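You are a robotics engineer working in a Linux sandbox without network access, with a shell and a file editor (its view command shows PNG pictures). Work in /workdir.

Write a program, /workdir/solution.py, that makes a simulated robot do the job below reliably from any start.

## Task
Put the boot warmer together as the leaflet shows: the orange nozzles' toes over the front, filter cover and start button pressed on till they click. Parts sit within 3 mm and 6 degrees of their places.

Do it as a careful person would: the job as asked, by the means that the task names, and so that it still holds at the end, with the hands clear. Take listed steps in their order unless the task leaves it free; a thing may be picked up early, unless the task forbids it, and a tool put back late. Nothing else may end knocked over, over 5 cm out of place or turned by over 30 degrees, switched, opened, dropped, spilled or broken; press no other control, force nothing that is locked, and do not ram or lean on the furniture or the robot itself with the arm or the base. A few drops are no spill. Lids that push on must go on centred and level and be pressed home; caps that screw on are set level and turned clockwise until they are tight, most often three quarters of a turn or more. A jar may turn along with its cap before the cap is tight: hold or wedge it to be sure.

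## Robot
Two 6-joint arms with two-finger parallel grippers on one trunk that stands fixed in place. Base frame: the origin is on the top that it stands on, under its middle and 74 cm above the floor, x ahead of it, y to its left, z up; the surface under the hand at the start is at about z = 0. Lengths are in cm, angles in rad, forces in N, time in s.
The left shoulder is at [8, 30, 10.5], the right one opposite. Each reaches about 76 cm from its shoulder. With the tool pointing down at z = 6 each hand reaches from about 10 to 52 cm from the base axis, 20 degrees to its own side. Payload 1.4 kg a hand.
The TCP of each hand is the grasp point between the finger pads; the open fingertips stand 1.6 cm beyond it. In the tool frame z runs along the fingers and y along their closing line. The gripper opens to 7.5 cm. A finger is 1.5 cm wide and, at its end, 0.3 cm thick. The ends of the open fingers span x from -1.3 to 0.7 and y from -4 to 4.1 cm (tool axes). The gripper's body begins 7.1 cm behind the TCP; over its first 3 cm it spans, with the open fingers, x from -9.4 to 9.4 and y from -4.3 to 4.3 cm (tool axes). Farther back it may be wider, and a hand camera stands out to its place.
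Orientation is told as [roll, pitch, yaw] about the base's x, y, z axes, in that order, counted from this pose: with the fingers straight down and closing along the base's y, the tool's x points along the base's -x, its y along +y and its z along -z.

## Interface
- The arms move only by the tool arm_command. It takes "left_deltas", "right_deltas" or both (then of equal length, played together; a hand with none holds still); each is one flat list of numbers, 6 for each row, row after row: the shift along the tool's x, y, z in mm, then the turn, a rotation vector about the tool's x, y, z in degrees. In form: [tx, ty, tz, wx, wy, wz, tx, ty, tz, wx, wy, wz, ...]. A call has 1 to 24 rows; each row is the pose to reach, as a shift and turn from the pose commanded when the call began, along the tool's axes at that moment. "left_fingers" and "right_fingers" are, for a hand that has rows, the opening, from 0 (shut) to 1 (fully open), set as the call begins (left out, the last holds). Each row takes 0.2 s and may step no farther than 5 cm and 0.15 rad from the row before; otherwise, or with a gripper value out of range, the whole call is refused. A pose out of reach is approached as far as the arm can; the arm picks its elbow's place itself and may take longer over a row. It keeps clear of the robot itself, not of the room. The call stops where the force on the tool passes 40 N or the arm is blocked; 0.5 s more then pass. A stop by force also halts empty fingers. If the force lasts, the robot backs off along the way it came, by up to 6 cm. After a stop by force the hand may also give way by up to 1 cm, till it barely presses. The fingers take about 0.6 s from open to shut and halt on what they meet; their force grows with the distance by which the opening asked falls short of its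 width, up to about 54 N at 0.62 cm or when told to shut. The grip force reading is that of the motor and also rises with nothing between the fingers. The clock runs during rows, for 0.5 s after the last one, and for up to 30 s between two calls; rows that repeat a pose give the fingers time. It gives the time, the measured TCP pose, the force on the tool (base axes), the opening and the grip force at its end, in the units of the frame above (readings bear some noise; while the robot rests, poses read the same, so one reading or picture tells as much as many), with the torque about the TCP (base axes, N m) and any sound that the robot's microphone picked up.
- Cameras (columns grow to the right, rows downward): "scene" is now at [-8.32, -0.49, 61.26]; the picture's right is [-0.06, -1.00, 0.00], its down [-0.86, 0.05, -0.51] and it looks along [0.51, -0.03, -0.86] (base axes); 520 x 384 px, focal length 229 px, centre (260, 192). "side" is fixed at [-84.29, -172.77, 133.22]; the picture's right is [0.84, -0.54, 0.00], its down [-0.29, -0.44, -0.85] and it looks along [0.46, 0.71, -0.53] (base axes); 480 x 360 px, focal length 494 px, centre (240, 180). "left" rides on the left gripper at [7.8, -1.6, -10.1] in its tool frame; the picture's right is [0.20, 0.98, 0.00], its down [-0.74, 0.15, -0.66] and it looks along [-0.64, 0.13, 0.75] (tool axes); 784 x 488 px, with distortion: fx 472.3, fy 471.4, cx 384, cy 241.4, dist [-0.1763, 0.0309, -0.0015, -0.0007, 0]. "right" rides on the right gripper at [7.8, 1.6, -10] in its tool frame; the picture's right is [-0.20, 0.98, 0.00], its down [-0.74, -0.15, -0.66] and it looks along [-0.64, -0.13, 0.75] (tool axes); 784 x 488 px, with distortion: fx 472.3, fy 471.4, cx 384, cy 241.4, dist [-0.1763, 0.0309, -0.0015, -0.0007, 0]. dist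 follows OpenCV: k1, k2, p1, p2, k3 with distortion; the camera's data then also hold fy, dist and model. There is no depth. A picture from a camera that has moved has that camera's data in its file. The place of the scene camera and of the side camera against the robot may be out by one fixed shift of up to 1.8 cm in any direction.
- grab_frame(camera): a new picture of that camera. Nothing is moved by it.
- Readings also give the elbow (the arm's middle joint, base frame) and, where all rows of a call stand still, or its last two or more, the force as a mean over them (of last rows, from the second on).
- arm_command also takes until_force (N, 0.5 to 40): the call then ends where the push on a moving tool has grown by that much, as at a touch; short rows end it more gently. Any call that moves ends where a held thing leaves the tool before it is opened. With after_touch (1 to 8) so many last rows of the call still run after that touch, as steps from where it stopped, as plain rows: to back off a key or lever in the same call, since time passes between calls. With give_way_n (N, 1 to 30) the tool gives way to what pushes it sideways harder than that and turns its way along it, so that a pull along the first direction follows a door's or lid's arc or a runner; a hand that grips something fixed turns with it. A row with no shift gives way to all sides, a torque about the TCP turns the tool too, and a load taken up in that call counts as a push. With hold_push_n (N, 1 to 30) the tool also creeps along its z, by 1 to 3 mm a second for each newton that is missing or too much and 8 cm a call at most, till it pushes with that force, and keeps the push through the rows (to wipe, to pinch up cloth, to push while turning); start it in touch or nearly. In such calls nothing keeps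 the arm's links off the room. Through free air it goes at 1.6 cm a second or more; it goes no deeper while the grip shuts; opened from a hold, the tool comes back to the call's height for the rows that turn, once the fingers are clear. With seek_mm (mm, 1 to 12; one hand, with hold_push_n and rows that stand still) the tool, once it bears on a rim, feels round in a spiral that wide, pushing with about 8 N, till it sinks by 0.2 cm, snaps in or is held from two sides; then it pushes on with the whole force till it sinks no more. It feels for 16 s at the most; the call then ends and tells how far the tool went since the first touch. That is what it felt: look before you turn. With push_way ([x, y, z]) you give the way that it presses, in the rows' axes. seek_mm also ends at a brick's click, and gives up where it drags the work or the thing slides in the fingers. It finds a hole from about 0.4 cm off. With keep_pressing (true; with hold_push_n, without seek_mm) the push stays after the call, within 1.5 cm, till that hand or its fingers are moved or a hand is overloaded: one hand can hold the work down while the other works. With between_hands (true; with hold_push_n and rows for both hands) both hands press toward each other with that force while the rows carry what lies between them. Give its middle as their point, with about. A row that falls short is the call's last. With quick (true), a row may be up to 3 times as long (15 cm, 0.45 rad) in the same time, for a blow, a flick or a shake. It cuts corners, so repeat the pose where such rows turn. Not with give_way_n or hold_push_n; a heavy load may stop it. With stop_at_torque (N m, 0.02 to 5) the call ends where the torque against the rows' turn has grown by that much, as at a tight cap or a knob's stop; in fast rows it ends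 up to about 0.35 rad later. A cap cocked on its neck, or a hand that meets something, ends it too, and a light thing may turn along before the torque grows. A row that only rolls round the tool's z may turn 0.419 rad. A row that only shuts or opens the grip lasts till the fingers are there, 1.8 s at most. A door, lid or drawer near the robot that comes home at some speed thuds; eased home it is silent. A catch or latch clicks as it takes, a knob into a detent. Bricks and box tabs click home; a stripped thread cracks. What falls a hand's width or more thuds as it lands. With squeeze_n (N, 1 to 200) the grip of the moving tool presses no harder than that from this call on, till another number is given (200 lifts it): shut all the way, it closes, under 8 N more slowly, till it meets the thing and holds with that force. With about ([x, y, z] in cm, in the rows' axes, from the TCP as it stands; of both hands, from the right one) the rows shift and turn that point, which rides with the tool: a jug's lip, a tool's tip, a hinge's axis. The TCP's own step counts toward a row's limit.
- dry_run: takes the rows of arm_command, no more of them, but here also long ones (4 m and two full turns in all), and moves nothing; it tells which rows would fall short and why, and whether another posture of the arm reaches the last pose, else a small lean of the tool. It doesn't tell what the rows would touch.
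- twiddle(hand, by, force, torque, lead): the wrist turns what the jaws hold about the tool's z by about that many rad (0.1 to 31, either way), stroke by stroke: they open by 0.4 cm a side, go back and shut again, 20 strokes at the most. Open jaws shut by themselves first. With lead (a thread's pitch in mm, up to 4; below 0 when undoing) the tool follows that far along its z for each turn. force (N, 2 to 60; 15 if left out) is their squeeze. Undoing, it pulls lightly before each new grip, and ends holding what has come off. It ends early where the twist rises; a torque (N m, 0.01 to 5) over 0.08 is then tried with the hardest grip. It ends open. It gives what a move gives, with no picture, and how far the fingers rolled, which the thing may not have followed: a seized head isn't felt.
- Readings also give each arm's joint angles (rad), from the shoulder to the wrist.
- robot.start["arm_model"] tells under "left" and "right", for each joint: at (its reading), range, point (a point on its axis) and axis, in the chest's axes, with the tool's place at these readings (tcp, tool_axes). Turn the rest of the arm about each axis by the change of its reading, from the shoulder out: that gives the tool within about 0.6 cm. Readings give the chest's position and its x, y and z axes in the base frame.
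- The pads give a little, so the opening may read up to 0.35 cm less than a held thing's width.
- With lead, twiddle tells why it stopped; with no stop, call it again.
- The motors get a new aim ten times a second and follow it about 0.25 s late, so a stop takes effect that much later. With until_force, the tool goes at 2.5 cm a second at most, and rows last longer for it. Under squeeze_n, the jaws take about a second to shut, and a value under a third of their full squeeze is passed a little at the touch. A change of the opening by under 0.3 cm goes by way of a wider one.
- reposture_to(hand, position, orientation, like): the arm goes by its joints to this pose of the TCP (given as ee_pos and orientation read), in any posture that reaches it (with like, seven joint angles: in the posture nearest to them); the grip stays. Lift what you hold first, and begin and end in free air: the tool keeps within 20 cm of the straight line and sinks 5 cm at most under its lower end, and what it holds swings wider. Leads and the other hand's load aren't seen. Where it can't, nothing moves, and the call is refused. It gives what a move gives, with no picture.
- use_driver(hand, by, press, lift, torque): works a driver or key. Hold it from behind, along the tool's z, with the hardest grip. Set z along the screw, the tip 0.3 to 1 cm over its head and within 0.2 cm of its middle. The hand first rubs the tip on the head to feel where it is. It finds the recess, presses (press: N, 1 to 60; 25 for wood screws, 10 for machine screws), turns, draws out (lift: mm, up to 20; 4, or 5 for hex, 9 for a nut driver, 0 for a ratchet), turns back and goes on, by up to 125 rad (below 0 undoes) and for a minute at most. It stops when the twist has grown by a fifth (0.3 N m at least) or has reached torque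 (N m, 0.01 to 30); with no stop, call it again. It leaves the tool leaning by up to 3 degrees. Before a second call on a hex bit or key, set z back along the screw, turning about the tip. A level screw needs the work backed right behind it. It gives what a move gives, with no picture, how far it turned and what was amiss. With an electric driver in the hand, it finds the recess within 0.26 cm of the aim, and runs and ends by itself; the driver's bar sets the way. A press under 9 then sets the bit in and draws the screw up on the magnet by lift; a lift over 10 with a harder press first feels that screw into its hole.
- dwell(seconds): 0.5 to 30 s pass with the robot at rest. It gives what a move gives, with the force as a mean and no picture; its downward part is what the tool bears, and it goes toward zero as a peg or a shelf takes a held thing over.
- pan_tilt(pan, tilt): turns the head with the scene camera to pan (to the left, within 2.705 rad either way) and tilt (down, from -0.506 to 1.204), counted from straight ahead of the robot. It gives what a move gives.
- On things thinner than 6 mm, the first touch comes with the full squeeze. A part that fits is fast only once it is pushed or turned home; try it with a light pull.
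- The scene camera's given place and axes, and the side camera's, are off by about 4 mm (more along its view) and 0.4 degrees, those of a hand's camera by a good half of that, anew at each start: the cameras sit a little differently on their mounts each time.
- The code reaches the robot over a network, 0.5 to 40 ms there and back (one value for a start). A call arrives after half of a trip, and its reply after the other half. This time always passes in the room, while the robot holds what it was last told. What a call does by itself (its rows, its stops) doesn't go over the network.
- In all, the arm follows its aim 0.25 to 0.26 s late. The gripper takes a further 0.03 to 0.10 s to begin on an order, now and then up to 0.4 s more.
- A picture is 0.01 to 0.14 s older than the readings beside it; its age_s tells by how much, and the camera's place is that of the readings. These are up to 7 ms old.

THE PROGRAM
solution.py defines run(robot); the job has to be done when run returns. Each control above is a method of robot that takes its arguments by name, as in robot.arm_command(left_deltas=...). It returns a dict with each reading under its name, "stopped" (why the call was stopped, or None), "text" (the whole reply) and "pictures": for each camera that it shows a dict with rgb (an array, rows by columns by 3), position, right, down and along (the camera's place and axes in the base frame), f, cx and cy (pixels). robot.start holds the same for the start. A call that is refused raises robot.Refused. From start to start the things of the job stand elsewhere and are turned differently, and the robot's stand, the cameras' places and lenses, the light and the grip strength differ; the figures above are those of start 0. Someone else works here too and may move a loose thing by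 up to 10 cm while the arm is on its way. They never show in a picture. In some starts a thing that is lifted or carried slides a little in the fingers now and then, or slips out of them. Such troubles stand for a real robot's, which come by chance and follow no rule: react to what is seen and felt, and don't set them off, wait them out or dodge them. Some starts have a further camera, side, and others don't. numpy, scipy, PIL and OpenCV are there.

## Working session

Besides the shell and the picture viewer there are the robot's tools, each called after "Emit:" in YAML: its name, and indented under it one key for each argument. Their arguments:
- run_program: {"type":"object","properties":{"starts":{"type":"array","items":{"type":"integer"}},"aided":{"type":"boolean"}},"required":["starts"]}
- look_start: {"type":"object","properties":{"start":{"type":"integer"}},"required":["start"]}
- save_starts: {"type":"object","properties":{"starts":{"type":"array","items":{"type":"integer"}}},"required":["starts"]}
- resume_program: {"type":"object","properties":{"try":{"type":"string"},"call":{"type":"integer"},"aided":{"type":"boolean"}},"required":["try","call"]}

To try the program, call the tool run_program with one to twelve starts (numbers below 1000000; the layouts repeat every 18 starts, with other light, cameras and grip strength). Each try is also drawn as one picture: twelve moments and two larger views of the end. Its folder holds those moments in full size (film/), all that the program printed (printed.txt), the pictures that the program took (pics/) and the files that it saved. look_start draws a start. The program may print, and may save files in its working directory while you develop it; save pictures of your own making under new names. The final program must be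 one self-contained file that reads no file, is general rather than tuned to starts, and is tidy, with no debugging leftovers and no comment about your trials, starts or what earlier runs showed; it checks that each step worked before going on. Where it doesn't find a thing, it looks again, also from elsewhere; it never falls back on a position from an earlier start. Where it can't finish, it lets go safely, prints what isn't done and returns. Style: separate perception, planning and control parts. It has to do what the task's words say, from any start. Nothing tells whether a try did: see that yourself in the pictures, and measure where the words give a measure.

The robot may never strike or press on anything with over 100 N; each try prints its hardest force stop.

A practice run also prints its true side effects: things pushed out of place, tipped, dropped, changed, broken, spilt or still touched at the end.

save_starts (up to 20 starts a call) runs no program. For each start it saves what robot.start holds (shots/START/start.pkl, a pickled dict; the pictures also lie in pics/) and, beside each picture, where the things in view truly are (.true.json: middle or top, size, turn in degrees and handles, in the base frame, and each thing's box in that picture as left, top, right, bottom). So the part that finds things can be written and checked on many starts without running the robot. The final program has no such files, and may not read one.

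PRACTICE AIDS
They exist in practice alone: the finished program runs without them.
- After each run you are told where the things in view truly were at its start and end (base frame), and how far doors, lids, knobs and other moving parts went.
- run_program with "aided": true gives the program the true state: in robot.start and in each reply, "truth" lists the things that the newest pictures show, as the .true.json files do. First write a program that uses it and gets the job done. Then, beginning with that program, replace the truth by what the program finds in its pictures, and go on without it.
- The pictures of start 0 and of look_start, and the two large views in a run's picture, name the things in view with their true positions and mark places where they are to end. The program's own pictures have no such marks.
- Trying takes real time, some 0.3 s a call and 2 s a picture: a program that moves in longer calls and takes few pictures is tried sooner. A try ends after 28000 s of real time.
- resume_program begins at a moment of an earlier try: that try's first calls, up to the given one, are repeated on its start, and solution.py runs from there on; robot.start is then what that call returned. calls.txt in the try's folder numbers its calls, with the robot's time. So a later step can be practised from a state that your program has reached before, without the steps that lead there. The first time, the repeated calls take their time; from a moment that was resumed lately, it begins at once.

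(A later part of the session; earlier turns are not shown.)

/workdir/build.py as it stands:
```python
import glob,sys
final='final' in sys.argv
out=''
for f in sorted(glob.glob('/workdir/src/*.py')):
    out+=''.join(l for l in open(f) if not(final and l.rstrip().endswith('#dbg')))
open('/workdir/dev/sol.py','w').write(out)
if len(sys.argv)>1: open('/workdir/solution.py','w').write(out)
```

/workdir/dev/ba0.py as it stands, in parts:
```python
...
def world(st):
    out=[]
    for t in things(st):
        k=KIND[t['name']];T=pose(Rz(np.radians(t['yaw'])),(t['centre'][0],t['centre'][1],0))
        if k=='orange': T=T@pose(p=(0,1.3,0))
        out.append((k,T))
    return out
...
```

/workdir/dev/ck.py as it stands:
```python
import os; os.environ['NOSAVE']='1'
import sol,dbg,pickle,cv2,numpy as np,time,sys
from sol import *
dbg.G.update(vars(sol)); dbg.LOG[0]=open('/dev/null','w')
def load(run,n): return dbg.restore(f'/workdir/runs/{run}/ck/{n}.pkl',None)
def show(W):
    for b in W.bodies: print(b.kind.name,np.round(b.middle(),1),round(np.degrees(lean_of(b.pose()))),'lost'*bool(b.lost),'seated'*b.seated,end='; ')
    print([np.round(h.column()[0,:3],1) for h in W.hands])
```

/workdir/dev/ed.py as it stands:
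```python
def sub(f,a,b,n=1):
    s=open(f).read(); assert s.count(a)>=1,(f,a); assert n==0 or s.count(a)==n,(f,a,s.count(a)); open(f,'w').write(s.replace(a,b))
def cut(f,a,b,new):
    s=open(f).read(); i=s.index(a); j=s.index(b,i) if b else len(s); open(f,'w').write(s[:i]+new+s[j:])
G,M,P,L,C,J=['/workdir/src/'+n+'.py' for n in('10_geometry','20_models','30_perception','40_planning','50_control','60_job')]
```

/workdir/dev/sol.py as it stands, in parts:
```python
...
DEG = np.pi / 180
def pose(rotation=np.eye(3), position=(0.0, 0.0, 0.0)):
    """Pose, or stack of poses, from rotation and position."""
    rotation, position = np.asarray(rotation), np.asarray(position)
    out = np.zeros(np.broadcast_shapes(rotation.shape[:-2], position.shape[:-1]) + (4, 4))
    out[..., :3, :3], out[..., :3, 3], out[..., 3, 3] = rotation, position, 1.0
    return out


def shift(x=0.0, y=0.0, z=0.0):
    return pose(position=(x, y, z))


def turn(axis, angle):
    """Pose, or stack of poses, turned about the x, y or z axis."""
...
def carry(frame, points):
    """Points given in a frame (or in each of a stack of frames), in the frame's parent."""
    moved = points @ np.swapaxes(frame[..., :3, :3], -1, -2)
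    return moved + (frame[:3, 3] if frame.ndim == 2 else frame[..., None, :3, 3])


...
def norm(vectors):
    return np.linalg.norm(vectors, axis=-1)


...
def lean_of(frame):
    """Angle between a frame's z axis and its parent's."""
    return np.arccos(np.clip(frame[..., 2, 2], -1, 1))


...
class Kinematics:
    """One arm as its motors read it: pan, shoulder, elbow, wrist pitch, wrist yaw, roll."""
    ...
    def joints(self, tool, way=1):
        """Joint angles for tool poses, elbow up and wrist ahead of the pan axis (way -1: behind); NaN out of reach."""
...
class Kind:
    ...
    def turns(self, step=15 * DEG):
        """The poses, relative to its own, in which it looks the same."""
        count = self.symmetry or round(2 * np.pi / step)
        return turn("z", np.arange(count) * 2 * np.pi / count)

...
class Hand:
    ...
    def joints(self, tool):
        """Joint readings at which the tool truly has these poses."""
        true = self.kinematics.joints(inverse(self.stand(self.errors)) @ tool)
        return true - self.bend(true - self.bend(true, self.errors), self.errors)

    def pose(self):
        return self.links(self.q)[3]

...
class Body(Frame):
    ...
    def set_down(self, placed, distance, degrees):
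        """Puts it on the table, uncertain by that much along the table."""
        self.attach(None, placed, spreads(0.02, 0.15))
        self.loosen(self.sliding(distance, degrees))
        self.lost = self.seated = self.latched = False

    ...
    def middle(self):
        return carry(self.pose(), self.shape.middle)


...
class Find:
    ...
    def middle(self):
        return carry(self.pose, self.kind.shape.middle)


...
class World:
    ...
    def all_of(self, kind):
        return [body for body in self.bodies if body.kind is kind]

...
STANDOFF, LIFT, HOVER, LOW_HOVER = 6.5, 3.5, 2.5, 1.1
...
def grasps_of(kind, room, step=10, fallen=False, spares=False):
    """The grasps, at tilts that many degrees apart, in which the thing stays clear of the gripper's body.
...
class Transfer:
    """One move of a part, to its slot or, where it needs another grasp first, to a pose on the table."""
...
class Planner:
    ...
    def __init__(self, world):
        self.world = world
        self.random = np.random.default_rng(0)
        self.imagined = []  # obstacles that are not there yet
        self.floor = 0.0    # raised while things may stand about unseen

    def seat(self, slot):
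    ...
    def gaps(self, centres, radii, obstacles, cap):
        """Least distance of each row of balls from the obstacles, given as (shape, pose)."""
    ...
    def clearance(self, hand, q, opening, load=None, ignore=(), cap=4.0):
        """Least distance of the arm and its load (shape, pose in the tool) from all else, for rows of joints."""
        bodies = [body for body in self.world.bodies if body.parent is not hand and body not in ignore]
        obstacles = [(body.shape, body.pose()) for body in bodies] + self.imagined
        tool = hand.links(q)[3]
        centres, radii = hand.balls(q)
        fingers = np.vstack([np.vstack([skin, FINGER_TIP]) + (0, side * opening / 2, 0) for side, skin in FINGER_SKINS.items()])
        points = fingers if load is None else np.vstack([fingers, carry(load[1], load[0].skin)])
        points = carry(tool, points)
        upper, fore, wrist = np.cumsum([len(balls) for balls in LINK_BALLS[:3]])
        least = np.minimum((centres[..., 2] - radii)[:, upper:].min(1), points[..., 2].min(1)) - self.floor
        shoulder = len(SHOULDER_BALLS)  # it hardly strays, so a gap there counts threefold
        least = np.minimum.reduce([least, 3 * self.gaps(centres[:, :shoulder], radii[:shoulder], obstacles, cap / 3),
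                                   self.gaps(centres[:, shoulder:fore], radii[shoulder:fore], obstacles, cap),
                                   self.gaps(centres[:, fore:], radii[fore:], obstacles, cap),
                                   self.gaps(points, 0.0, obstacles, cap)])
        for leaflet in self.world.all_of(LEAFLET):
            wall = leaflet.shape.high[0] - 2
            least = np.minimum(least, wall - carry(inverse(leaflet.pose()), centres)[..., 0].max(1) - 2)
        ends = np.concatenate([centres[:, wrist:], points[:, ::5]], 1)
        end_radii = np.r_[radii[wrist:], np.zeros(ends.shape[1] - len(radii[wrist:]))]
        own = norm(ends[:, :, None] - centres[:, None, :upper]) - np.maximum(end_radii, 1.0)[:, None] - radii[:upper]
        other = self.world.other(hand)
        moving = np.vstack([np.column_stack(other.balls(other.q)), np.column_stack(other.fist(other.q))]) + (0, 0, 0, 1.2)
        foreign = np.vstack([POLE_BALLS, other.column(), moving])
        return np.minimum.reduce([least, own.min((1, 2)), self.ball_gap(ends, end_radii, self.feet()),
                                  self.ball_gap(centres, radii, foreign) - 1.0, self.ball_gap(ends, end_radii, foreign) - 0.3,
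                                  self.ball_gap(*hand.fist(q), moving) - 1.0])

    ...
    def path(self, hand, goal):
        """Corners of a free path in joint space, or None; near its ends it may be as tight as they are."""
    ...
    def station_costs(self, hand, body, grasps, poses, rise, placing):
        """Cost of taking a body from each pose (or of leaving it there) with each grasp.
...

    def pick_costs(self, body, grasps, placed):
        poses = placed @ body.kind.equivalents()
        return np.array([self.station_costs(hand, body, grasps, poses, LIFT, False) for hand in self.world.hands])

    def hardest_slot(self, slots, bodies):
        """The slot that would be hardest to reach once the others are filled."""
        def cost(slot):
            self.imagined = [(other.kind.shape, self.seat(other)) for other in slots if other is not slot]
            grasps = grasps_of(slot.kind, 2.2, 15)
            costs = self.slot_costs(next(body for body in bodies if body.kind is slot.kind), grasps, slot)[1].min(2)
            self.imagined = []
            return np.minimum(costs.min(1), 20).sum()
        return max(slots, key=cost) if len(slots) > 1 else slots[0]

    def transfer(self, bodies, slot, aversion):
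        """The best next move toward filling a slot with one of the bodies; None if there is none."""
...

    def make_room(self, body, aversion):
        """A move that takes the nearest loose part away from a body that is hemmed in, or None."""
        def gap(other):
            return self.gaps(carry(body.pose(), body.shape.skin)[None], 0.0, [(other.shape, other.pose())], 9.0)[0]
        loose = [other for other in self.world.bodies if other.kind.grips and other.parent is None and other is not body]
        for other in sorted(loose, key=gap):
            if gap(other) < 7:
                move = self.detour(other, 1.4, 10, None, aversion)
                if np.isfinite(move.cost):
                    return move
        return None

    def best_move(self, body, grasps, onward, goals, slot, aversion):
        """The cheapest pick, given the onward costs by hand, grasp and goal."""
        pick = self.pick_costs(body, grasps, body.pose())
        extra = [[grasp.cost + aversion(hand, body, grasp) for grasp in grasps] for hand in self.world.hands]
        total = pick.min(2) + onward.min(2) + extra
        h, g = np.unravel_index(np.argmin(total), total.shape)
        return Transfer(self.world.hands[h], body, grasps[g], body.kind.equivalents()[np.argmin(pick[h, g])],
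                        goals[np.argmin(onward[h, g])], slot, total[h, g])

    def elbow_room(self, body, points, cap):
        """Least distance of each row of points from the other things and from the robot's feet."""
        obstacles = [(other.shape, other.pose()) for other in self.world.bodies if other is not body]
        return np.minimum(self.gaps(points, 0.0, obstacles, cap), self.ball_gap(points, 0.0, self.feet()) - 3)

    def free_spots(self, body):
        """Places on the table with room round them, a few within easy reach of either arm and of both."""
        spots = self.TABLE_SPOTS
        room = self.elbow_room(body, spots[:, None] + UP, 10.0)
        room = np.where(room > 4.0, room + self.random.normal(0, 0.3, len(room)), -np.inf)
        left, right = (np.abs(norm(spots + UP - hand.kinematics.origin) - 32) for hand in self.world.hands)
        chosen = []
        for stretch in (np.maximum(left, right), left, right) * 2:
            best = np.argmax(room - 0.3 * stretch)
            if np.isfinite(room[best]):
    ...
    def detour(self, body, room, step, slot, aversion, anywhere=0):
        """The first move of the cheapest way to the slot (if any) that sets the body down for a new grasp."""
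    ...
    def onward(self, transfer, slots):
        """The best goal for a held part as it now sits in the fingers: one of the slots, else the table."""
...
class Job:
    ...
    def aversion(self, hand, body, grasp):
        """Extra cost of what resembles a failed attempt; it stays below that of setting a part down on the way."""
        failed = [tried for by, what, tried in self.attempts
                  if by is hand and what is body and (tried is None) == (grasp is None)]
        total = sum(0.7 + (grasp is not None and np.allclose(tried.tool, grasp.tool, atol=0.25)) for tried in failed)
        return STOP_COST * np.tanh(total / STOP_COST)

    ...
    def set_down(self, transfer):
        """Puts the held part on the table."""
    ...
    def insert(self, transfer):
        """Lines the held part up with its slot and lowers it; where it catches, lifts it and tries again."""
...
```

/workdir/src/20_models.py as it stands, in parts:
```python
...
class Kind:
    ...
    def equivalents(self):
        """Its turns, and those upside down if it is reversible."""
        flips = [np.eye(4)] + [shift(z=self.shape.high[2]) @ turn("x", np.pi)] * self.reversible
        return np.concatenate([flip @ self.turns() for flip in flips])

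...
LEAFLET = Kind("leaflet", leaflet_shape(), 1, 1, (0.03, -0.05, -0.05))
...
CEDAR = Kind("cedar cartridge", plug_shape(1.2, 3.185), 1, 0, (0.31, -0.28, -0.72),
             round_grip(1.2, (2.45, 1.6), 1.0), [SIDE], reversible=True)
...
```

```bash
cd /workdir && r=$(grep -l "cost 83.1" runs/*/log.txt); echo $r; grep -A12 "cost 1.1 real 238s" $r | cut -c1-200; python3 - <<'E'
import pickle,glob,numpy as np,sys
sys.path.insert(0,'dev')
import os; os.environ['NOSAVE']='1'
import sol
start=pickle.load(open('shots/0/start.pkl','rb'))
K={h:sol.Kinematics(start['arm_model'][h],np.array(start['chest position'])) for h in('left','right')}
n=0
for f in sorted(glob.glob('runs/0[2-4]*/moves.pkl')):
    with open(f,'rb') as fh:
        while True:
            try: m=pickle.load(fh)
            except EOFError: break
            t=m['r']['text']
            if 'out of reach' in t:
                n+=1
                q=K[m['h']].joints(m['read']); i=t.index('out of reach')
                if n<70: print(f[5:17],m['call'],m['h'][0],m['read'][:3,3].round(0),q.round(2),t[max(0,i-40):i+110].replace('\n',' | '))
print(n)
E
```

```text
runs/013_start100/log.txt
TRANSFER cedar cartridge right at [59.5 -6.3 -0. ] -> slot [30.2  7.   5.4] lean 0 tilt 50 wide 4.6 cost 1.1 real 238s
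#93 201 r n20 [ 58.11 -12.11   6.95] lag [ 0.15 -0.31 -0.35] [-0.2 -0.4 -0.5] F [0 0 0] o4.59 g0 {'fingers': 0.61}  
#94 LOOK 28 right base:0.28/0.2 pan:0.72/0.2 teal:0.17/0.8 cedar:0.24/1.0 grey:0.17/0.7 orang:0.30/0.1 teal:0.25/1.0 | err base[ 0.55  0.46 -0.16]t0/0.1 LOST:teal LOST:teal LOST:cedar LOST:grey
SETBACK the cedar cartridge is not where it was
CHECKPOINT 94
#95 206 r n19 [ 33.7  -41.55  40.05] lag [-0.06  0.02 -0.8 ] [-0.1  0.   0.2] F [1 0 2] o4.59 g0   
#96 LOOK 29 scene base:0.87/0.9 pan:0.89/0.7 grey:0.90/1.0 cover:0.87/1.0 grey:0.96/1.0 orang:0.96/1.0 orang:0.95/1.0 grey:0.92/0.7? black:0.94/0.1 black:0.91/1.0 teal:1.00/1.0? teal:0.96/1.0? air:0.9
FOUND teal[47.3 -6.   3.4]t0 teal[47.5 46.3  3.4]t0 cedar[59.5 -6.3  1.6]t0 grey[46.4 62.7  5.2]t0 MISSING []
TRANSFER cedar cartridge right at [59.5 -6.3 -0. ] -> slot [30.2  7.1  5.4] lean 0 tilt 50 wide 4.6 cost 2.8 real 251s
#97 212 r n20 [ 58.06 -11.93   6.96] lag [ 0.08 -0.11 -0.32] [-0.2 -0.4 -0.4] F [-7  0 -2] o4.59 g0 {'fingers': 0.61}  
#98 LOOK 30 right base:0.34/0.3 pan:0.79/0.2 teal:0.14/0.8 cedar:0.29/1.0 grey:0.16/0.7 orang:0.36/0.1 teal:0.27/1.0 | err base[ 0.58  0.49 -0.16]t0/0.1 LOST:teal LOST:teal LOST:cedar LOST:grey
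SETBACK the cedar cartridge is not where it was
CHECKPOINT 98
020_start147 1 l [40. 30. 15.] [0.01 0.46 1.17 1.53 1.56 0.01] eft_elbow: [19.6, 29.9, 34.2] | left hand out of reach, approached as far as the arm can: row 2 (row 2: joint 4 at its end (1 is at the shoulder); short
020_start147 3 r [ 40. -30.  15.] [0.01 0.46 1.17 1.53 1.56 0.01] _elbow: [19.62, -29.9, 34.2] | right hand out of reach, approached as far as the arm can: row 2 (row 2: joint 4 at its end (1 is at the shoulder); short
021_start147 1 l [40. 30. 15.] [0.01 0.45 1.17 1.53 1.56 0.01] eft_elbow: [19.6, 29.9, 34.2] | left hand out of reach, approached as far as the arm can: row 2 (row 2: joint 4 at its end (1 is at the shoulder); short
021_start147 3 r [ 40. -30.  15.] [0.01 0.46 1.17 1.53 1.56 0.01] _elbow: [19.62, -29.9, 34.2] | right hand out of reach, approached as far as the arm can: row 2 (row 2: joint 4 at its end (1 is at the shoulder); short
022_start147 1 l [40. 30. 15.] [0.01 0.46 1.17 1.53 1.56 0.01] eft_elbow: [19.6, 29.9, 34.2] | left hand out of reach, approached as far as the arm can: row 2 (row 2: joint 4 at its end (1 is at the shoulder); short
022_start147 3 r [ 40. -30.  15.] [0.01 0.46 1.17 1.53 1.56 0.01] _elbow: [19.62, -29.9, 34.2] | right hand out of reach, approached as far as the arm can: row 2 (row 2: joint 4 at its end (1 is at the shoulder); short
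022_start154 3 r [ 40. -30.  14.] [ 0.01  0.47  1.17  1.53  1.56 -0.01] elbow: [19.9, -29.91, 34.09] | right hand out of reach, approached as far as the arm can: row 2 (row 2: joint 4 at its end (1 is at the shoulder); short
023_start146 3 r [ 40. -30.  14.] [0.01 0.46 1.18 1.53 1.56 0.01] elbow: [19.81, -29.89, 34.1] | right hand out of reach, approached as far as the arm can: row 2 (row 2: joint 4 at its end (1 is at the shoulder); short
024_start146 3 r [ 40. -30.  14.] [0.01 0.46 1.18 1.53 1.57 0.01] elbow: [19.81, -29.89, 34.1] | right hand out of reach, approached as far as the arm can: row 2 (row 2: joint 4 at its end (1 is at the shoulder); short
025_start164 3 r [ 40. -30.  14.] [0.01 0.47 1.17 1.53 1.57 0.01] _elbow: [19.91, -29.9, 34.1] | right hand out of reach, approached as far as the arm can: row 2 (row 2: joint 4 at its end (1 is at the shoulder); short
025_start165 1 l [40. 30. 15.] [0.01 0.45 1.18 1.52 1.56 0.01] ft_elbow: [19.59, 29.9, 34.2] | left hand out of reach, approached as far as the arm can: row 2 (row 2: joint 4 at its end (1 is at the shoulder); short
025_start165 3 r [ 40. -30.  15.] [0.01 0.46 1.17 1.53 1.56 0.01] elbow: [19.6, -29.89, 34.21] | right hand out of reach, approached as far as the arm can: row 2 (row 2: joint 4 at its end (1 is at the shoulder); short
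025_start169 402 l [19. 35.  6.] [-0.18 -0.27  2.34  1.16  1.64 -0.32] ft_elbow: [1.11, 29.1, 36.01] | left hand out of reach, approached as far as the arm can: row 3 (row 3: the arm would meet the robot's body; short by 0.
025_start169 403 l [19. 35.  6.] [-0.18 -0.27  2.34  1.16  1.64 -0.32] ft_elbow: [1.11, 29.1, 36.01] | left hand out of reach, approached as far as the arm can: row 1 (row 1: the arm would meet the robot's body; short by 0.
025_start169 404 l [19. 35.  6.] [-0.18 -0.27  2.34  1.16  1.64 -0.32] ft_elbow: [1.11, 29.1, 36.01] | left hand out of reach, approached as far as the arm can: row 1 (row 1: the arm would meet the robot's body; short by 0.
025_start169 405 l [19. 35.  6.] [-0.18 -0.27  2.34  1.16  1.64 -0.32] ft_elbow: [1.11, 29.1, 36.01] | left hand out of reach, approached as far as the arm can: row 1 (row 1: the arm would meet the robot's body; short by 0.
026_start172 3 r [ 40. -30.  14.] [ 0.01  0.48  1.17  1.53  1.56 -0.01] elbow: [20.01, -29.91, 34.0] | right hand out of reach, approached as far as the arm can: row 2 (row 2: joint 4 at its end (1 is at the shoulder); short
026_start173 164 l [ 30. -12.   7.] [1.05 0.57 1.35 0.76 1.58 0.04] t_elbow: [14.0, 16.01, 32.81] | left hand out of reach, approached as far as the arm can: row 2 (row 2: the arm would meet the other arm; short by 0.3 c
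026_start175 156 l [ 26. -14.   8.] [1.16 0.7  1.04 1.05 1.66 0.03] ft_elbow: [13.51, 12.5, 30.7] | left hand out of reach, approached as far as the arm can: row 3 (row 3: the arm would meet the other arm; short by 0.6 c
026_start175 157 l [ 26. -14.   8.] [1.16 0.7  1.04 1.05 1.66 0.03] ft_elbow: [13.51, 12.5, 30.7] | left hand out of reach, approached as far as the arm can: row 1 (row 1: the arm would meet the other arm; short by 0.3 c
026_start175 165 l [ 27. -14.   8.] [1.16 0.71 1.01 1.08 1.66 0.03] t_elbow: [13.68, 12.42, 30.5] | left hand out of reach, approached as far as the arm can: row 2 (row 2: the arm would meet the other arm; short by 0.4 c
026_start175 166 l [ 27. -14.   8.] [1.16 0.71 1.01 1.08 1.66 0.03] t_elbow: [13.68, 12.42, 30.5] | left hand out of reach, approached as far as the arm can: row 1 (row 1: the arm would meet the other arm; short by 0.3 c
026_start175 174 l [ 27. -14.   9.] [1.16 0.72 1.   1.09 1.66 0.03] ft_elbow: [13.8, 12.3, 30.41] | left hand out of reach, approached as far as the arm can: row 1 (row 1: the arm would meet the other arm; short by 0.3 c
026_start175 175 l [ 27. -14.   9.] [1.16 0.72 1.   1.09 1.66 0.03] ft_elbow: [13.8, 12.3, 30.41] | left hand out of reach, approached as far as the arm can: row 2 (row 2: the arm would meet the other arm; short by 0.3 c
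026_start175 176 l [ 27. -14.   9.] [1.16 0.72 1.   1.09 1.66 0.03] ft_elbow: [13.8, 12.3, 30.41] | left hand out of reach, approached as far as the arm can: row 1 (row 1: the arm would meet the other arm; short by 0.3 c
026_start175 177 l [ 27. -14.   9.] [1.16 0.72 1.   1.09 1.66 0.03] ft_elbow: [13.8, 12.3, 30.41] | left hand out of reach, approached as far as the arm can: row 1 (row 1: the arm would meet the other arm; short by 0.3 c
026_start175 185 l [ 26. -13.   8.] [1.16 0.7  1.05 1.06 1.66 0.03] t_elbow: [13.6, 12.48, 30.59] | left hand out of reach, approached as far as the arm can: row 4 (row 4: the arm would meet the other arm; short by 0.4 c
026_start175 186 l [ 26. -13.   8.] [1.16 0.7  1.05 1.06 1.66 0.03] t_elbow: [13.6, 12.48, 30.59] | left hand out of reach, approached as far as the arm can: row 2 (row 2: the arm would meet the other arm; short by 0.5 c
026_start175 194 l [ 27. -13.   9.] [1.16 0.71 1.01 1.09 1.66 0.02] t_elbow: [13.8, 12.39, 30.52] | left hand out of reach, approached as far as the arm can: row 2 (row 2: the arm would meet the other arm; short by 0.3 c
026_start175 196 l [ 27. -13.   9.] [1.16 0.71 1.01 1.09 1.66 0.02] t_elbow: [13.8, 12.39, 30.52] | left hand out of reach, approached as far as the arm can: row 1 (row 1: the arm would meet the other arm; short by 0.3 c
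026_start175 197 l [ 27. -13.   9.] [1.16 0.71 1.01 1.09 1.66 0.02] t_elbow: [13.8, 12.39, 30.52] | left hand out of reach, approached as far as the arm can: row 1 (row 1: the arm would meet the other arm; short by 0.4 c
026_start175 203 l [ 27. -13.   9.] [1.16 0.72 1.   1.09 1.66 0.02] t_elbow: [13.8, 12.39, 30.52] | left hand out of reach, approached as far as the arm can: row 1 (row 1: the arm would meet the other arm; short by 0.4 c
026_start175 204 l [ 27. -13.   9.] [1.16 0.72 1.   1.09 1.66 0.02] t_elbow: [13.8, 12.39, 30.52] | left hand out of reach, approached as far as the arm can: row 1 (row 1: the arm would meet the other arm; short by 0.5 c
026_start175 205 l [ 27. -13.   9.] [1.16 0.71 1.   1.09 1.66 0.02] t_elbow: [13.8, 12.39, 30.52] | left hand out of reach, approached as far as the arm can: row 1 (row 1: the arm would meet the other arm; short by 0.5 c
026_start175 206 l [ 27. -13.   9.] [1.16 0.71 1.   1.09 1.66 0.02] t_elbow: [13.8, 12.39, 30.52] | left hand out of reach, approached as far as the arm can: row 2 (row 2: the arm would meet the other arm; short by 0.6 c
026_start175 207 l [ 27. -13.   9.] [1.16 0.71 1.   1.09 1.66 0.02] t_elbow: [13.8, 12.39, 30.52] | left hand out of reach, approached as far as the arm can: row 2 (row 2: the arm would meet the other arm; short by 0.6 c
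028_start182 3 r [ 40. -30.  14.] [0.01 0.46 1.18 1.53 1.56 0.01] elbow: [19.8, -29.88, 34.11] | right hand out of reach, approached as far as the arm can: row 2 (row 2: joint 4 at its end (1 is at the shoulder); short
031_start200 3 r [ 39. -30.  14.] [0.01 0.46 1.18 1.53 1.57 0.01] _elbow: [19.81, -29.9, 34.1] | right hand out of reach, approached as far as the arm can: row 2 (row 2: joint 4 at its end (1 is at the shoulder); short
031_start200 435 r [  9. -17.  39.] [-1.54 -0.47  1.47  3.32  1.32 -3.06] ht_elbow: [6.7, -46.8, 29.0] | right hand out of reach, approached as far as the arm can: row 19 (row 19: joint 4 at its end (1 is at the shoulder); sho
031_start208 3 r [ 40. -30.  14.] [ 0.01  0.47  1.17  1.53  1.56 -0.01] elbow: [19.99, -29.89, 34.0] | right hand out of reach, approached as far as the arm can: row 2 (row 2: joint 4 at its end (1 is at the shoulder); short
031_start208 214 l [ 8. 48.  7.] [-1.44 -0.52  2.42  0.88  1.63  0.06] ft_elbow: [4.6, 19.11, 33.52] | left hand out of reach, approached as far as the arm can: row 2 (row 2: the arm would meet the robot's body; short by 0.
031_start208 215 l [ 8. 48.  7.] [-1.44 -0.52  2.42  0.88  1.63  0.06] left_elbow: [4.6, 19.0, 33.5] | left hand out of reach, approached as far as the arm can: row 1 (row 1: the arm would meet the robot's body; short by 0.
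031_start208 216 l [ 8. 48.  7.] [-1.44 -0.52  2.42  0.88  1.63  0.06] left_elbow: [4.6, 19.0, 33.5] | left hand out of reach, approached as far as the arm can: row 1 (row 1: the arm would meet the robot's body; short by 0.
031_start208 217 l [ 8. 48.  7.] [-1.44 -0.52  2.42  0.88  1.63  0.06] left_elbow: [4.6, 19.0, 33.5] | left hand out of reach, approached as far as the arm can: row 1 (row 1: the arm would meet the robot's body; short by 0.
032_start211 361 r [ 1. -6. 16.] [ 1.79 -0.37  2.    1.03  1.55 -0.16] _elbow: [7.71, -37.39, 35.1] | right hand out of reach, approached as far as the arm can: row 12 (row 12: the arm would meet the robot's body; short by 
032_start218 3 r [ 40. -30.  14.] [0.01 0.47 1.18 1.53 1.57 0.01] lbow: [19.79, -29.91, 34.11] | right hand out of reach, approached as far as the arm can: row 2 (row 2: joint 4 at its end (1 is at the shoulder); short
032_start219 1 l [40. 30. 15.] [0.01 0.46 1.18 1.53 1.56 0.01] _elbow: [19.59, 29.91, 34.21] | left hand out of reach, approached as far as the arm can: row 2 (row 2: joint 4 at its end (1 is at the shoulder); short
032_start219 3 r [ 40. -30.  15.] [0.01 0.46 1.17 1.53 1.56 0.01] elbow: [19.71, -29.89, 34.2] | right hand out of reach, approached as far as the arm can: row 2 (row 2: joint 4 at its end (1 is at the shoulder); short
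034_start223 478 l [19. 35.  6.] [-0.18 -0.25  2.34  1.15  1.64 -0.31] t_elbow: [1.41, 29.19, 36.11] | left hand out of reach, approached as far as the arm can: row 3 (row 3: the arm would meet the robot's body; short by 0.
034_start223 479 l [19. 35.  6.] [-0.18 -0.25  2.34  1.15  1.64 -0.31] t_elbow: [1.41, 29.19, 36.11] | left hand out of reach, approached as far as the arm can: row 1 (row 1: the arm would meet the robot's body; short by 0.
034_start223 480 l [19. 35.  6.] [-0.18 -0.25  2.34  1.15  1.64 -0.31] t_elbow: [1.41, 29.19, 36.11] | left hand out of reach, approached as far as the arm can: row 1 (row 1: the arm would meet the robot's body; short by 0.
034_start223 481 l [19. 35.  6.] [-0.18 -0.25  2.34  1.15  1.64 -0.31] t_elbow: [1.41, 29.19, 36.11] | left hand out of reach, approached as far as the arm can: row 1 (row 1: the arm would meet the robot's body; short by 0.
034_start226 1 l [40. 30. 15.] [0.01 0.46 1.17 1.53 1.56 0.01] ft_elbow: [19.6, 29.89, 34.2] | left hand out of reach, approached as far as the arm can: row 2 (row 2: joint 4 at its end (1 is at the shoulder); short
034_start226 3 r [ 40. -30.  14.] [ 0.01  0.47  1.17  1.53  1.56 -0.01] _elbow: [20.0, -29.88, 34.0] | right hand out of reach, approached as far as the arm can: row 2 (row 2: joint 4 at its end (1 is at the shoulder); short
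034_start226 222 l [ 7. 48.  8.] [-1.45 -0.55  2.39  0.95  1.63  0.04] ft_elbow: [4.59, 18.29, 33.0] | left hand out of reach, approached as far as the arm can: row 2 (row 2: the arm would meet the robot's body; short by 0.
036_start236 3 r [ 40. -30.  14.] [0.01 0.46 1.18 1.53 1.57 0.01] lbow: [19.77, -29.91, 34.11] | right hand out of reach, approached as far as the arm can: row 2 (row 2: joint 4 at its end (1 is at the shoulder); short
036_start237 1 l [40. 30. 15.] [0.01 0.46 1.17 1.53 1.56 0.01] t_elbow: [19.6, 29.88, 34.19] | left hand out of reach, approached as far as the arm can: row 2 (row 2: joint 4 at its end (1 is at the shoulder); short
036_start237 3 r [ 40. -30.  15.] [0.01 0.46 1.17 1.53 1.56 0.01] elbow: [19.59, -29.91, 34.2] | right hand out of reach, approached as far as the arm can: row 2 (row 2: joint 4 at its end (1 is at the shoulder); short
037_start244 3 r [ 40. -30.  14.] [ 0.    0.47  1.17  1.53  1.56 -0.01] lbow: [19.99, -29.91, 33.98] | right hand out of reach, approached as far as the arm can: row 2 (row 2: joint 4 at its end (1 is at the shoulder); short
037_start244 272 l [ 8. 48.  8.] [-1.45 -0.54  2.39  0.92  1.63  0.04] ft_elbow: [4.51, 18.4, 33.12] | left hand out of reach, approached as far as the arm can: row 2 (row 2: the arm would meet the robot's body; short by 0.
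037_start244 273 l [ 8. 48.  8.] [-1.45 -0.54  2.39  0.93  1.63  0.04] ft_elbow: [4.61, 18.4, 33.11] | left hand out of reach, approached as far as the arm can: row 1 (row 1: the arm would meet the robot's body; short by 0.
037_start244 274 l [ 8. 48.  8.] [-1.45 -0.54  2.39  0.93  1.63  0.04] ft_elbow: [4.61, 18.4, 33.11] | left hand out of reach, approached as far as the arm can: row 1 (row 1: the arm would meet the robot's body; short by 0.
037_start244 275 l [ 8. 48.  8.] [-1.45 -0.54  2.39  0.93  1.63  0.04] ft_elbow: [4.61, 18.4, 33.11] | left hand out of reach, approached as far as the arm can: row 1 (row 1: the arm would meet the robot's body; short by 0.
041_start247 38 l [10. 10. 16.] [ 1.42 -0.19  1.86  1.53  1.91  1.59] ft_elbow: [5.49, 33.11, 36.4] | left hand out of reach, approached as far as the arm can: row 6 (row 6: joint 4 at its end (1 is at the shoulder); short
044_start262 3 r [ 40. -30.  14.] [ 0.01  0.47  1.17  1.53  1.56 -0.01] lbow: [20.01, -29.91, 34.01] | right hand out of reach, approached as far as the arm can: row 2 (row 2: joint 4 at its end (1 is at the shoulder); short
044_start280 3 r [ 40. -30.  14.] [ 0.01  0.47  1.17  1.52  1.56 -0.01] _elbow: [20.0, -29.9, 34.01] | right hand out of reach, approached as far as the arm can: row 2 (row 2: joint 4 at its end (1 is at the shoulder); short
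044_start298 3 r [ 40. -30.  14.] [ 0.01  0.47  1.17  1.53  1.56 -0.01] t_elbow: [20.0, -29.9, 34.0] | right hand out of reach, approached as far as the arm can: row 2 (row 2: joint 4 at its end (1 is at the shoulder); short
044_start316 3 r [ 40. -30.  14.] [ 0.01  0.47  1.17  1.53  1.56 -0.01] _elbow: [19.9, -29.91, 34.1] | right hand out of reach, approached as far as the arm can: row 2 (row 2: joint 4 at its end (1 is at the shoulder); short
68
```

```bash
cd /workdir/dev && grep -n "def turns" -A22 ../src/20_models.py; grep -n "def leaflet_shape" -A14 ../src/20_models.py; cat > /tmp/a.py <<'E'
from ck import *
J=load('044_start262',55); W=J.world; P=J.planner; b=W.all_of(CEDAR)[0]; h=W.hands[1]
slot=[s for s in J.slots if s.kind is CEDAR][0]; slot.part=None
bodies=list(W.bodies)
near=lambda x,y:[o for o in bodies if norm(o.middle()[:2]-(x,y))<2]
def count(label,step=None):
    gs=grasps_of(CEDAR,1.1,5); poses=b.pose()@(CEDAR.equivalents() if step is None else turn('z',np.arange(0,360,step)*DEG))
    c=P.station_costs(h,b,gs,poses,LIFT,False); print(label,np.isfinite(c).sum(),c.min().round(1),end='; ')
for xy in ((59,-6.7),(59.5,-6.7),(60,-6.7),(61,-6.7),(60,-4)):
    b.set_down(shift(*xy),0.1,1); print(xy,end=' ')
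    W.bodies=bodies; count('all'); count('fine',5)
    W.bodies=[o for o in bodies if o not in near(45.2,-13.4)]; count('-grey')
    W.bodies=[o for o in bodies if o not in near(46.7,-6.5)]; count('-teal')
    W.bodies=[o for o in bodies if o not in near(46.7,-6.5)+near(45.2,-13.4)]; count('-both')
    W.bodies=[o for o in bodies if o not in near(47.4,-23.2)]; count('-black')
    W.bodies=[o for o in bodies if o.kind is not LEAFLET]; count('-leaflet')
    print()
E
PYTHONPATH=.:$PYTHONPATH python3 /tmp/a.py; cat > exp.py <<'E'
def experiment(robot):
    print(robot.start['text'][:900])
    robot.grab_frame(camera='right'); robot.grab_frame(camera='scene')
E
```

```text
289:    def turns(self, step=15 * DEG):
290-        """The poses, relative to its own, in which it looks the same."""
291-        count = self.symmetry or round(2 * np.pi / step)
292-        return turn("z", np.arange(count) * 2 * np.pi / count)
293-
294-    def equivalents(self):
295-        """Its turns, and those upside down if it is reversible."""
296-        flips = [np.eye(4)] + [shift(z=self.shape.high[2]) @ turn("x", np.pi)] * self.reversible
297-        return np.concatenate([flip @ self.turns() for flip in flips])
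298-
299-    def rests(self, propped=False):
300-        """The poses in which it can lie with its middle over the origin, upright first; propped, it may also lean."""
301-        corners = np.vstack([piece.corners for piece in self.shape.pieces])
302-        leans = [(np.sin(lean * DEG), 0, -np.cos(lean * DEG)) for lean in (30, 60, 120) if propped]
303-        rests = [shift(*-self.shape.middle[:2])]
304-        for down in unit(np.array(self.falls + leans, float).reshape(-1, 3)):
305-            axis = np.cross(down, -UP) if down[2] < 0.999 else np.array([1.0, 0.0, 0.0])
306-            lying = from_twist(np.r_[0, 0, 0, unit(axis) * np.arccos(-down[2])])
307-            rests.append(shift(*-carry(lying, self.shape.middle)[:2], -carry(lying, corners)[:, 2].min()) @ lying)
308-        return rests
309-
310-
311-def round_grip(radius, heights, depth=0.0, spares=()):
254:def leaflet_shape():
255-    """The leaflet's board, which leans back from its foot toward +x."""
256-    board = carry(turn("y", 35 * DEG), box((0, 0.2), (-21.7, 21.7), (0, 30.7)))
257-    return Shape([Piece(board)], gap=0.6)
258-
259-
260-@dataclass
261-class Grip:
262-    """Way to hold a thing, in its frame: the pads close across the azimuth, on one of the anchors."""
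263-    azimuth: float
264-    width: float
265-    anchors: list
266-    depth: float = 0.0  # how far beyond the TCP the anchor lies
267-    spares: list = field(default_factory=list)  # further anchors, for when the others will not do
268-
(59, -6.7) all 3 1.4; fine 12 0.9; -grey 16 0.0; -teal 11 0.1; -both 30 0.0; -black 6 0.2; -leaflet 3 1.4; 
(59.5, -6.7) all 1 4.6; fine 7 1.0; -grey 13 0.0; -teal 7 0.1; -both 24 0.0; -black 4 0.2; -leaflet 1 4.6; 
(60, -6.7) all 0 inf; fine 7 0.7; -grey 10 0.0; -teal 3 0.2; -both 18 0.0; -black 3 0.2; -leaflet 0 inf; 
(61, -6.7) all 5 3.0; fine 6 3.0; -grey 10 0.0; -teal 6 0.2; -both 14 0.0; -black 8 0.3; -leaflet 5 3.0; 
(60, -4) all 1 4.4; fine 4 1.8; -grey 1 4.4; -teal 1 4.4; -both 1 4.4; -black 1 1.7; -leaflet 4 0.4; 
```

Emit:
resume_program:
  try: "043_start262"
  call: 104
  aided: true

```text
start 262: the program ran to its end; ended at 209 s after 2 calls; force stops 0; side effects: none; picture: runs/045_start262/film.png
truly, at the start (base frame, cm): boot warmer base middle [31.3, 13.1, 3.6], turned 30.0 degrees; drip pan middle [27.4, 37.2, 0.8], turned -1.0 degrees; long grey tube middle [7.7, 48.3, 5.2], turned -127.0 degrees; long grey tube middle [45.8, 61.9, 5.2], turned 150.0 degrees; long grey tube middle [11.9, -8.1, 5.2], turned -28.0 degrees; long grey tube middle [45.2, -13.4, 5.2], turned 91.0 degrees; short black tube middle [13.4, 55.4, 3.7], turned 45.0 degrees; orange boot nozzle middle [27.5, 46.1, 3.2], turned -61.0 degrees; teal glove nozzle middle [46.6, 45.6, 3.4], turned -123.0 degrees; short black tube middle [47.4, -23.2, 3.7], turned -136.0 degrees; orange boot nozzle middle [30.3, -14.4, 3.2], turned -73.0 degrees; teal glove nozzle middle [46.7, -6.5, 3.4], turned -94.0 degrees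; air filter middle [35.6, -7.8, 1.6], turned 28.0 degrees; cedar cartridge middle [58.9, -6.8, 1.6], turned -176.0 degrees; filter cover middle [35.0, -23.2, 1.9], turned -174.0 degrees; start button middle [16.7, 48.8, 0.9], turned 72.0 degrees
truly, at the end (base frame, cm): boot warmer base middle [31.3, 13.1, 3.6], turned 30.0 degrees; drip pan middle [29.2, 16.8, 5.8], turned -150.0 degrees; long grey tube middle [7.7, 48.3, 5.2], turned -127.0 degrees; long grey tube middle [45.8, 61.9, 5.2], turned 150.0 degrees; long grey tube middle [11.9, -8.1, 5.2], turned -28.0 degrees; long grey tube middle [45.2, -13.4, 5.2], turned 91.0 degrees; short black tube middle [13.4, 55.4, 3.7], turned 45.0 degrees; orange boot nozzle middle [27.5, 46.1, 3.2], turned -61.0 degrees; teal glove nozzle middle [46.6, 45.6, 3.4], turned -123.0 degrees; short black tube middle [47.4, -23.2, 3.7], turned -136.0 degrees; orange boot nozzle middle [30.3, -14.4, 3.2], turned -73.0 degrees; teal glove nozzle middle [46.7, -6.5, 3.4], turned -94.0 degrees; air filter middle [25.9, 4.2, 6.6], turned 28.0 degrees; cedar cartridge middle [58.9, -6.8, 1.6], turned -176.0 degrees; filter cover middle [35.0, -23.2, 1.9], turned -174.0 degrees; start button middle [16.7, 48.8, 0.9], turned 72.0 degrees
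time: 209.1
left_ee_pos: [33.96, 43.59, 39.05]
left_orientation: [-0.031, -1.433, 0.484]
left_wrist_force: [0.4, 0.6, -1.3]
left_torque: [-0.02, -0.03, 0.02]
left_opening: 4.48
left_grip_force: 0.1
left_joint angles: [-0.456, -0.597, 0.0, 1.803, 0.504, 1.567, 0.003]
left_elbow: [-5.51, 24.4, 32.29]
right_ee_pos: [58.95, -7.3, 1.88]
right_orientation: [0.023, -0.845, 1.415]
right_wrist_force: [-10.7, -1.6, -2.5]
right_torque: [-0.01, -0.08, 0.0]
right_opening: 4.61
right_grip_force: 0.1
right_joint angles: [0.25, 1.096, 0.0, 0.696, 0.956, 0.801, -1.014]
right_elbow: [30.7, -23.71, 22.59]
right joints allow a turn about the tool's z of: [0.175, -1.047]
chest position: [-0.01, 0.0, 10.5]
chest axes: [[1.0, 0.0, 0.0], [0.0, 1.0, 0.0], [0.0, 0.0, 1.0]]
head pan, tilt: [0.398, 1.009]
```

```bash
cd /workdir/dev && rm exp.py; grep -n "pick_costs\|equivalents(" ../src/*.py *.py | grep -v "^sol\|^cand\|^fallback" | cut -c1-150; python3 - <<'E'
from ed import *
sub(M,'''    def equivalents(self):
        """Its turns, and those upside down if it is reversible."""''','''    def equivalents(self, step=15 * DEG):
        """Its turns, and those upside down if it is reversible."""''')
sub(M,"flip @ self.turns() for flip","flip @ self.turns(step) for flip")
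sub(L,'''        self.imagined = []  # obstacles that are not there yet
''','''        self.imagined = []  # obstacles that are not there yet
        self.absent = None  # a body that is thought away
''')
sub(L,"if body.parent is not hand and body not in ignore]","if body.parent is not hand and body not in (self.absent, *ignore)]")
cut(L,'    def pick_costs(','    def hardest_slot','''    def pick_costs(self, body, grasps, facings):
        poses = body.pose() @ facings
        return np.array([self.station_costs(hand, body, grasps, poses, LIFT, False) for hand in self.world.hands])

''')
cut(L,'    def make_room(','    def elbow_room','''    def make_room(self, body, aversion):
        """A move that takes away a loose part that bars the way to a body, or else the nearest; None if there is none."""
        def gap(other):
            return self.gaps(carry(body.pose(), body.shape.skin)[None], 0.0, [(other.shape, other.pose())], 20.0)[0]

        def open_without(other):
            self.absent = other
            costs = self.pick_costs(body, grasps, body.kind.equivalents())
            self.absent = None
            return np.isfinite(costs).any()

        grasps = grasps_of(body.kind, 1.1, 10, lean_of(body.pose()) > 1.0)
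        loose = sorted((other for other in self.world.bodies
                        if other.kind.grips and other.parent is None and other is not body and gap(other) < 20), key=gap)
        barring = [] if open_without(None) else [other for other in loose if open_without(other)]
        for other in barring + [other for other in loose if gap(other) < 7]:
            move = self.detour(other, 1.4, 10, None, aversion)
            if np.isfinite(move.cost):
                return move
        return None

    def best_move(self, body, grasps, onward, goals, slot, aversion):
        """The cheapest pick, given the onward costs by hand, grasp and goal; an awkward one is sought in finer turns."""
        extra = [[grasp.cost + aversion(hand, body, grasp) for grasp in grasps] for hand in self.world.hands]
        for step in (15, 5):
            facings = body.kind.equivalents(step * DEG)
            pick = self.pick_costs(body, grasps, facings)
            total = pick.min(2) + onward.min(2) + extra
            h, g = np.unravel_index(np.argmin(total), total.shape)
            if body.kind.symmetry or np.isfinite(total[h, g]) and pick[h, g].min() < 1.5:
                break
        return Transfer(self.world.hands[h], body, grasps[g], facings[np.argmin(pick[h, g])],
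                        goals[np.argmin(onward[h, g])], slot, total[h, g])

''')
E
cd .. && python3 build.py && cd dev && cat > /tmp/a.py <<'E'
from ck import *
J=load('044_start262',55); W=J.world; P=J.planner; P.absent=None; b=W.all_of(CEDAR)[0]; h=W.hands[1]
slot=[s for s in J.slots if s.kind is CEDAR][0]; slot.part=None
for xy in ((59,-6.7),(59.5,-6.7),(60,-6.7),(61,-6.7),(60,-4),(62,-4),(63,-6),(64,-12)):
    b.set_down(shift(*xy),0.1,1); t=time.time()
    m=P.transfer([b],slot,J.aversion); print(xy,m and (round(m.cost,1),m.slot is not None),round(time.time()-t),end=' ')
    t=time.time(); r=P.make_room(b,J.aversion); print('room:',r and (r.body.kind.name,r.body.middle().round(0),r.goal[:2,3].round(0),round(r.cost,1)),round(time.time()-t))
E
PYTHONPATH=.:$PYTHONPATH python3 /tmp/a.py
```

```text
../src/20_models.py:294:    def equivalents(self):
../src/40_planning.py:330:    def pick_costs(self, body, grasps, placed):
../src/40_planning.py:331:        poses = placed @ body.kind.equivalents()
../src/40_planning.py:378:        pick = self.pick_costs(body, grasps, body.pose())
../src/40_planning.py:382:        return Transfer(self.world.hands[h], body, grasps[g], body.kind.equivalents()[np.argmin(pick[h, g])],
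t_p2.py:18:G=grasps_of(GREY,range(-90,91,15),1.1); pc=PL.pick_costs(b,G,b.pose()); print(np.round(pc.min(2),1))
(59, -6.7) (np.float64(1.8), True) 2 room: None 1
(59.5, -6.7) (np.float64(1.1), True) 3 room: None 1
(60, -6.7) (np.float64(0.9), True) 3 room: ('teal nozzle', array([47., -6.,  3.]), array([46., 30.]), np.float64(4.7)) 8
(61, -6.7) (np.float64(3.6), True) 8 room: None 1
(60, -4) (np.float64(2.3), True) 8 room: None 1
(62, -4) None 65 room: None 2
(63, -6) (np.float64(1.4), True) 2 room: None 0
(64, -12) (np.float64(1.8), True) 2 room: ('teal nozzle', array([47., -6.,  3.]), array([46., 30.]), np.float64(4.7)) 8
```

```bash
cd /workdir; ls; ls dev | head -80; wc -l src/*.py; ls dev/faults.json dev/exp.py
```

```text
build.py
dev
pics
runs
shots
solution.py
src
start0
truth.py
v
__pycache__
ba0.py
ba1.pkl
ba1.py
ba2.py
ba2_1.0.pkl
ba2_1.6.pkl
ba2_2.2.pkl
c0.pkl
c1.pkl
cal0.py
cal1.py
cams0.pkl
cand.pkl
cand_030.py
cand_038.py
cand_043.py
ck.py
col.py
dbg.py
ed.py
ex.py
fallback_017.py
faults.json.bak
fba.py
fing.py
fitdim.py
kin.py
leaf.py
lg.py
mont.py
o1.6.txt
o1.txt
o2.2.txt
p0.txt
p1.txt
rd.py
rect.py
scenecams.pkl
seg.sh
sm.py
sol.py
src_ctx6
t_a.py
t_air.py
t_alias.py
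t_b.py
t_base.py
t_bias.py
t_btn.py
t_cand.py
t_col.py
t_collect.py
t_collect2.py
t_conf.py
t_conv.py
t_crop.py
t_det.py
t_dim.py
t_fall.py
t_fing.py
t_hd.py
t_ins.py
t_lag.py
t_moved.py
t_moves.py
t_off.py
t_onb.py
t_orange.py
t_orange2.py
t_p10.py
t_p2.py
t_p3.py
t_p8.py
t_p9.py
t_plan.py
t_reach.py
t_refit.py
t_rob.py
t_room.py
   164 src/10_geometry.py
   405 src/20_models.py
   930 src/30_perception.py
   509 src/40_planning.py
   163 src/50_control.py
   436 src/60_job.py
  2607 totalls: cannot access 'dev/faults.json': No such file or directory
ls: cannot access 'dev/exp.py': No such file or directory
```

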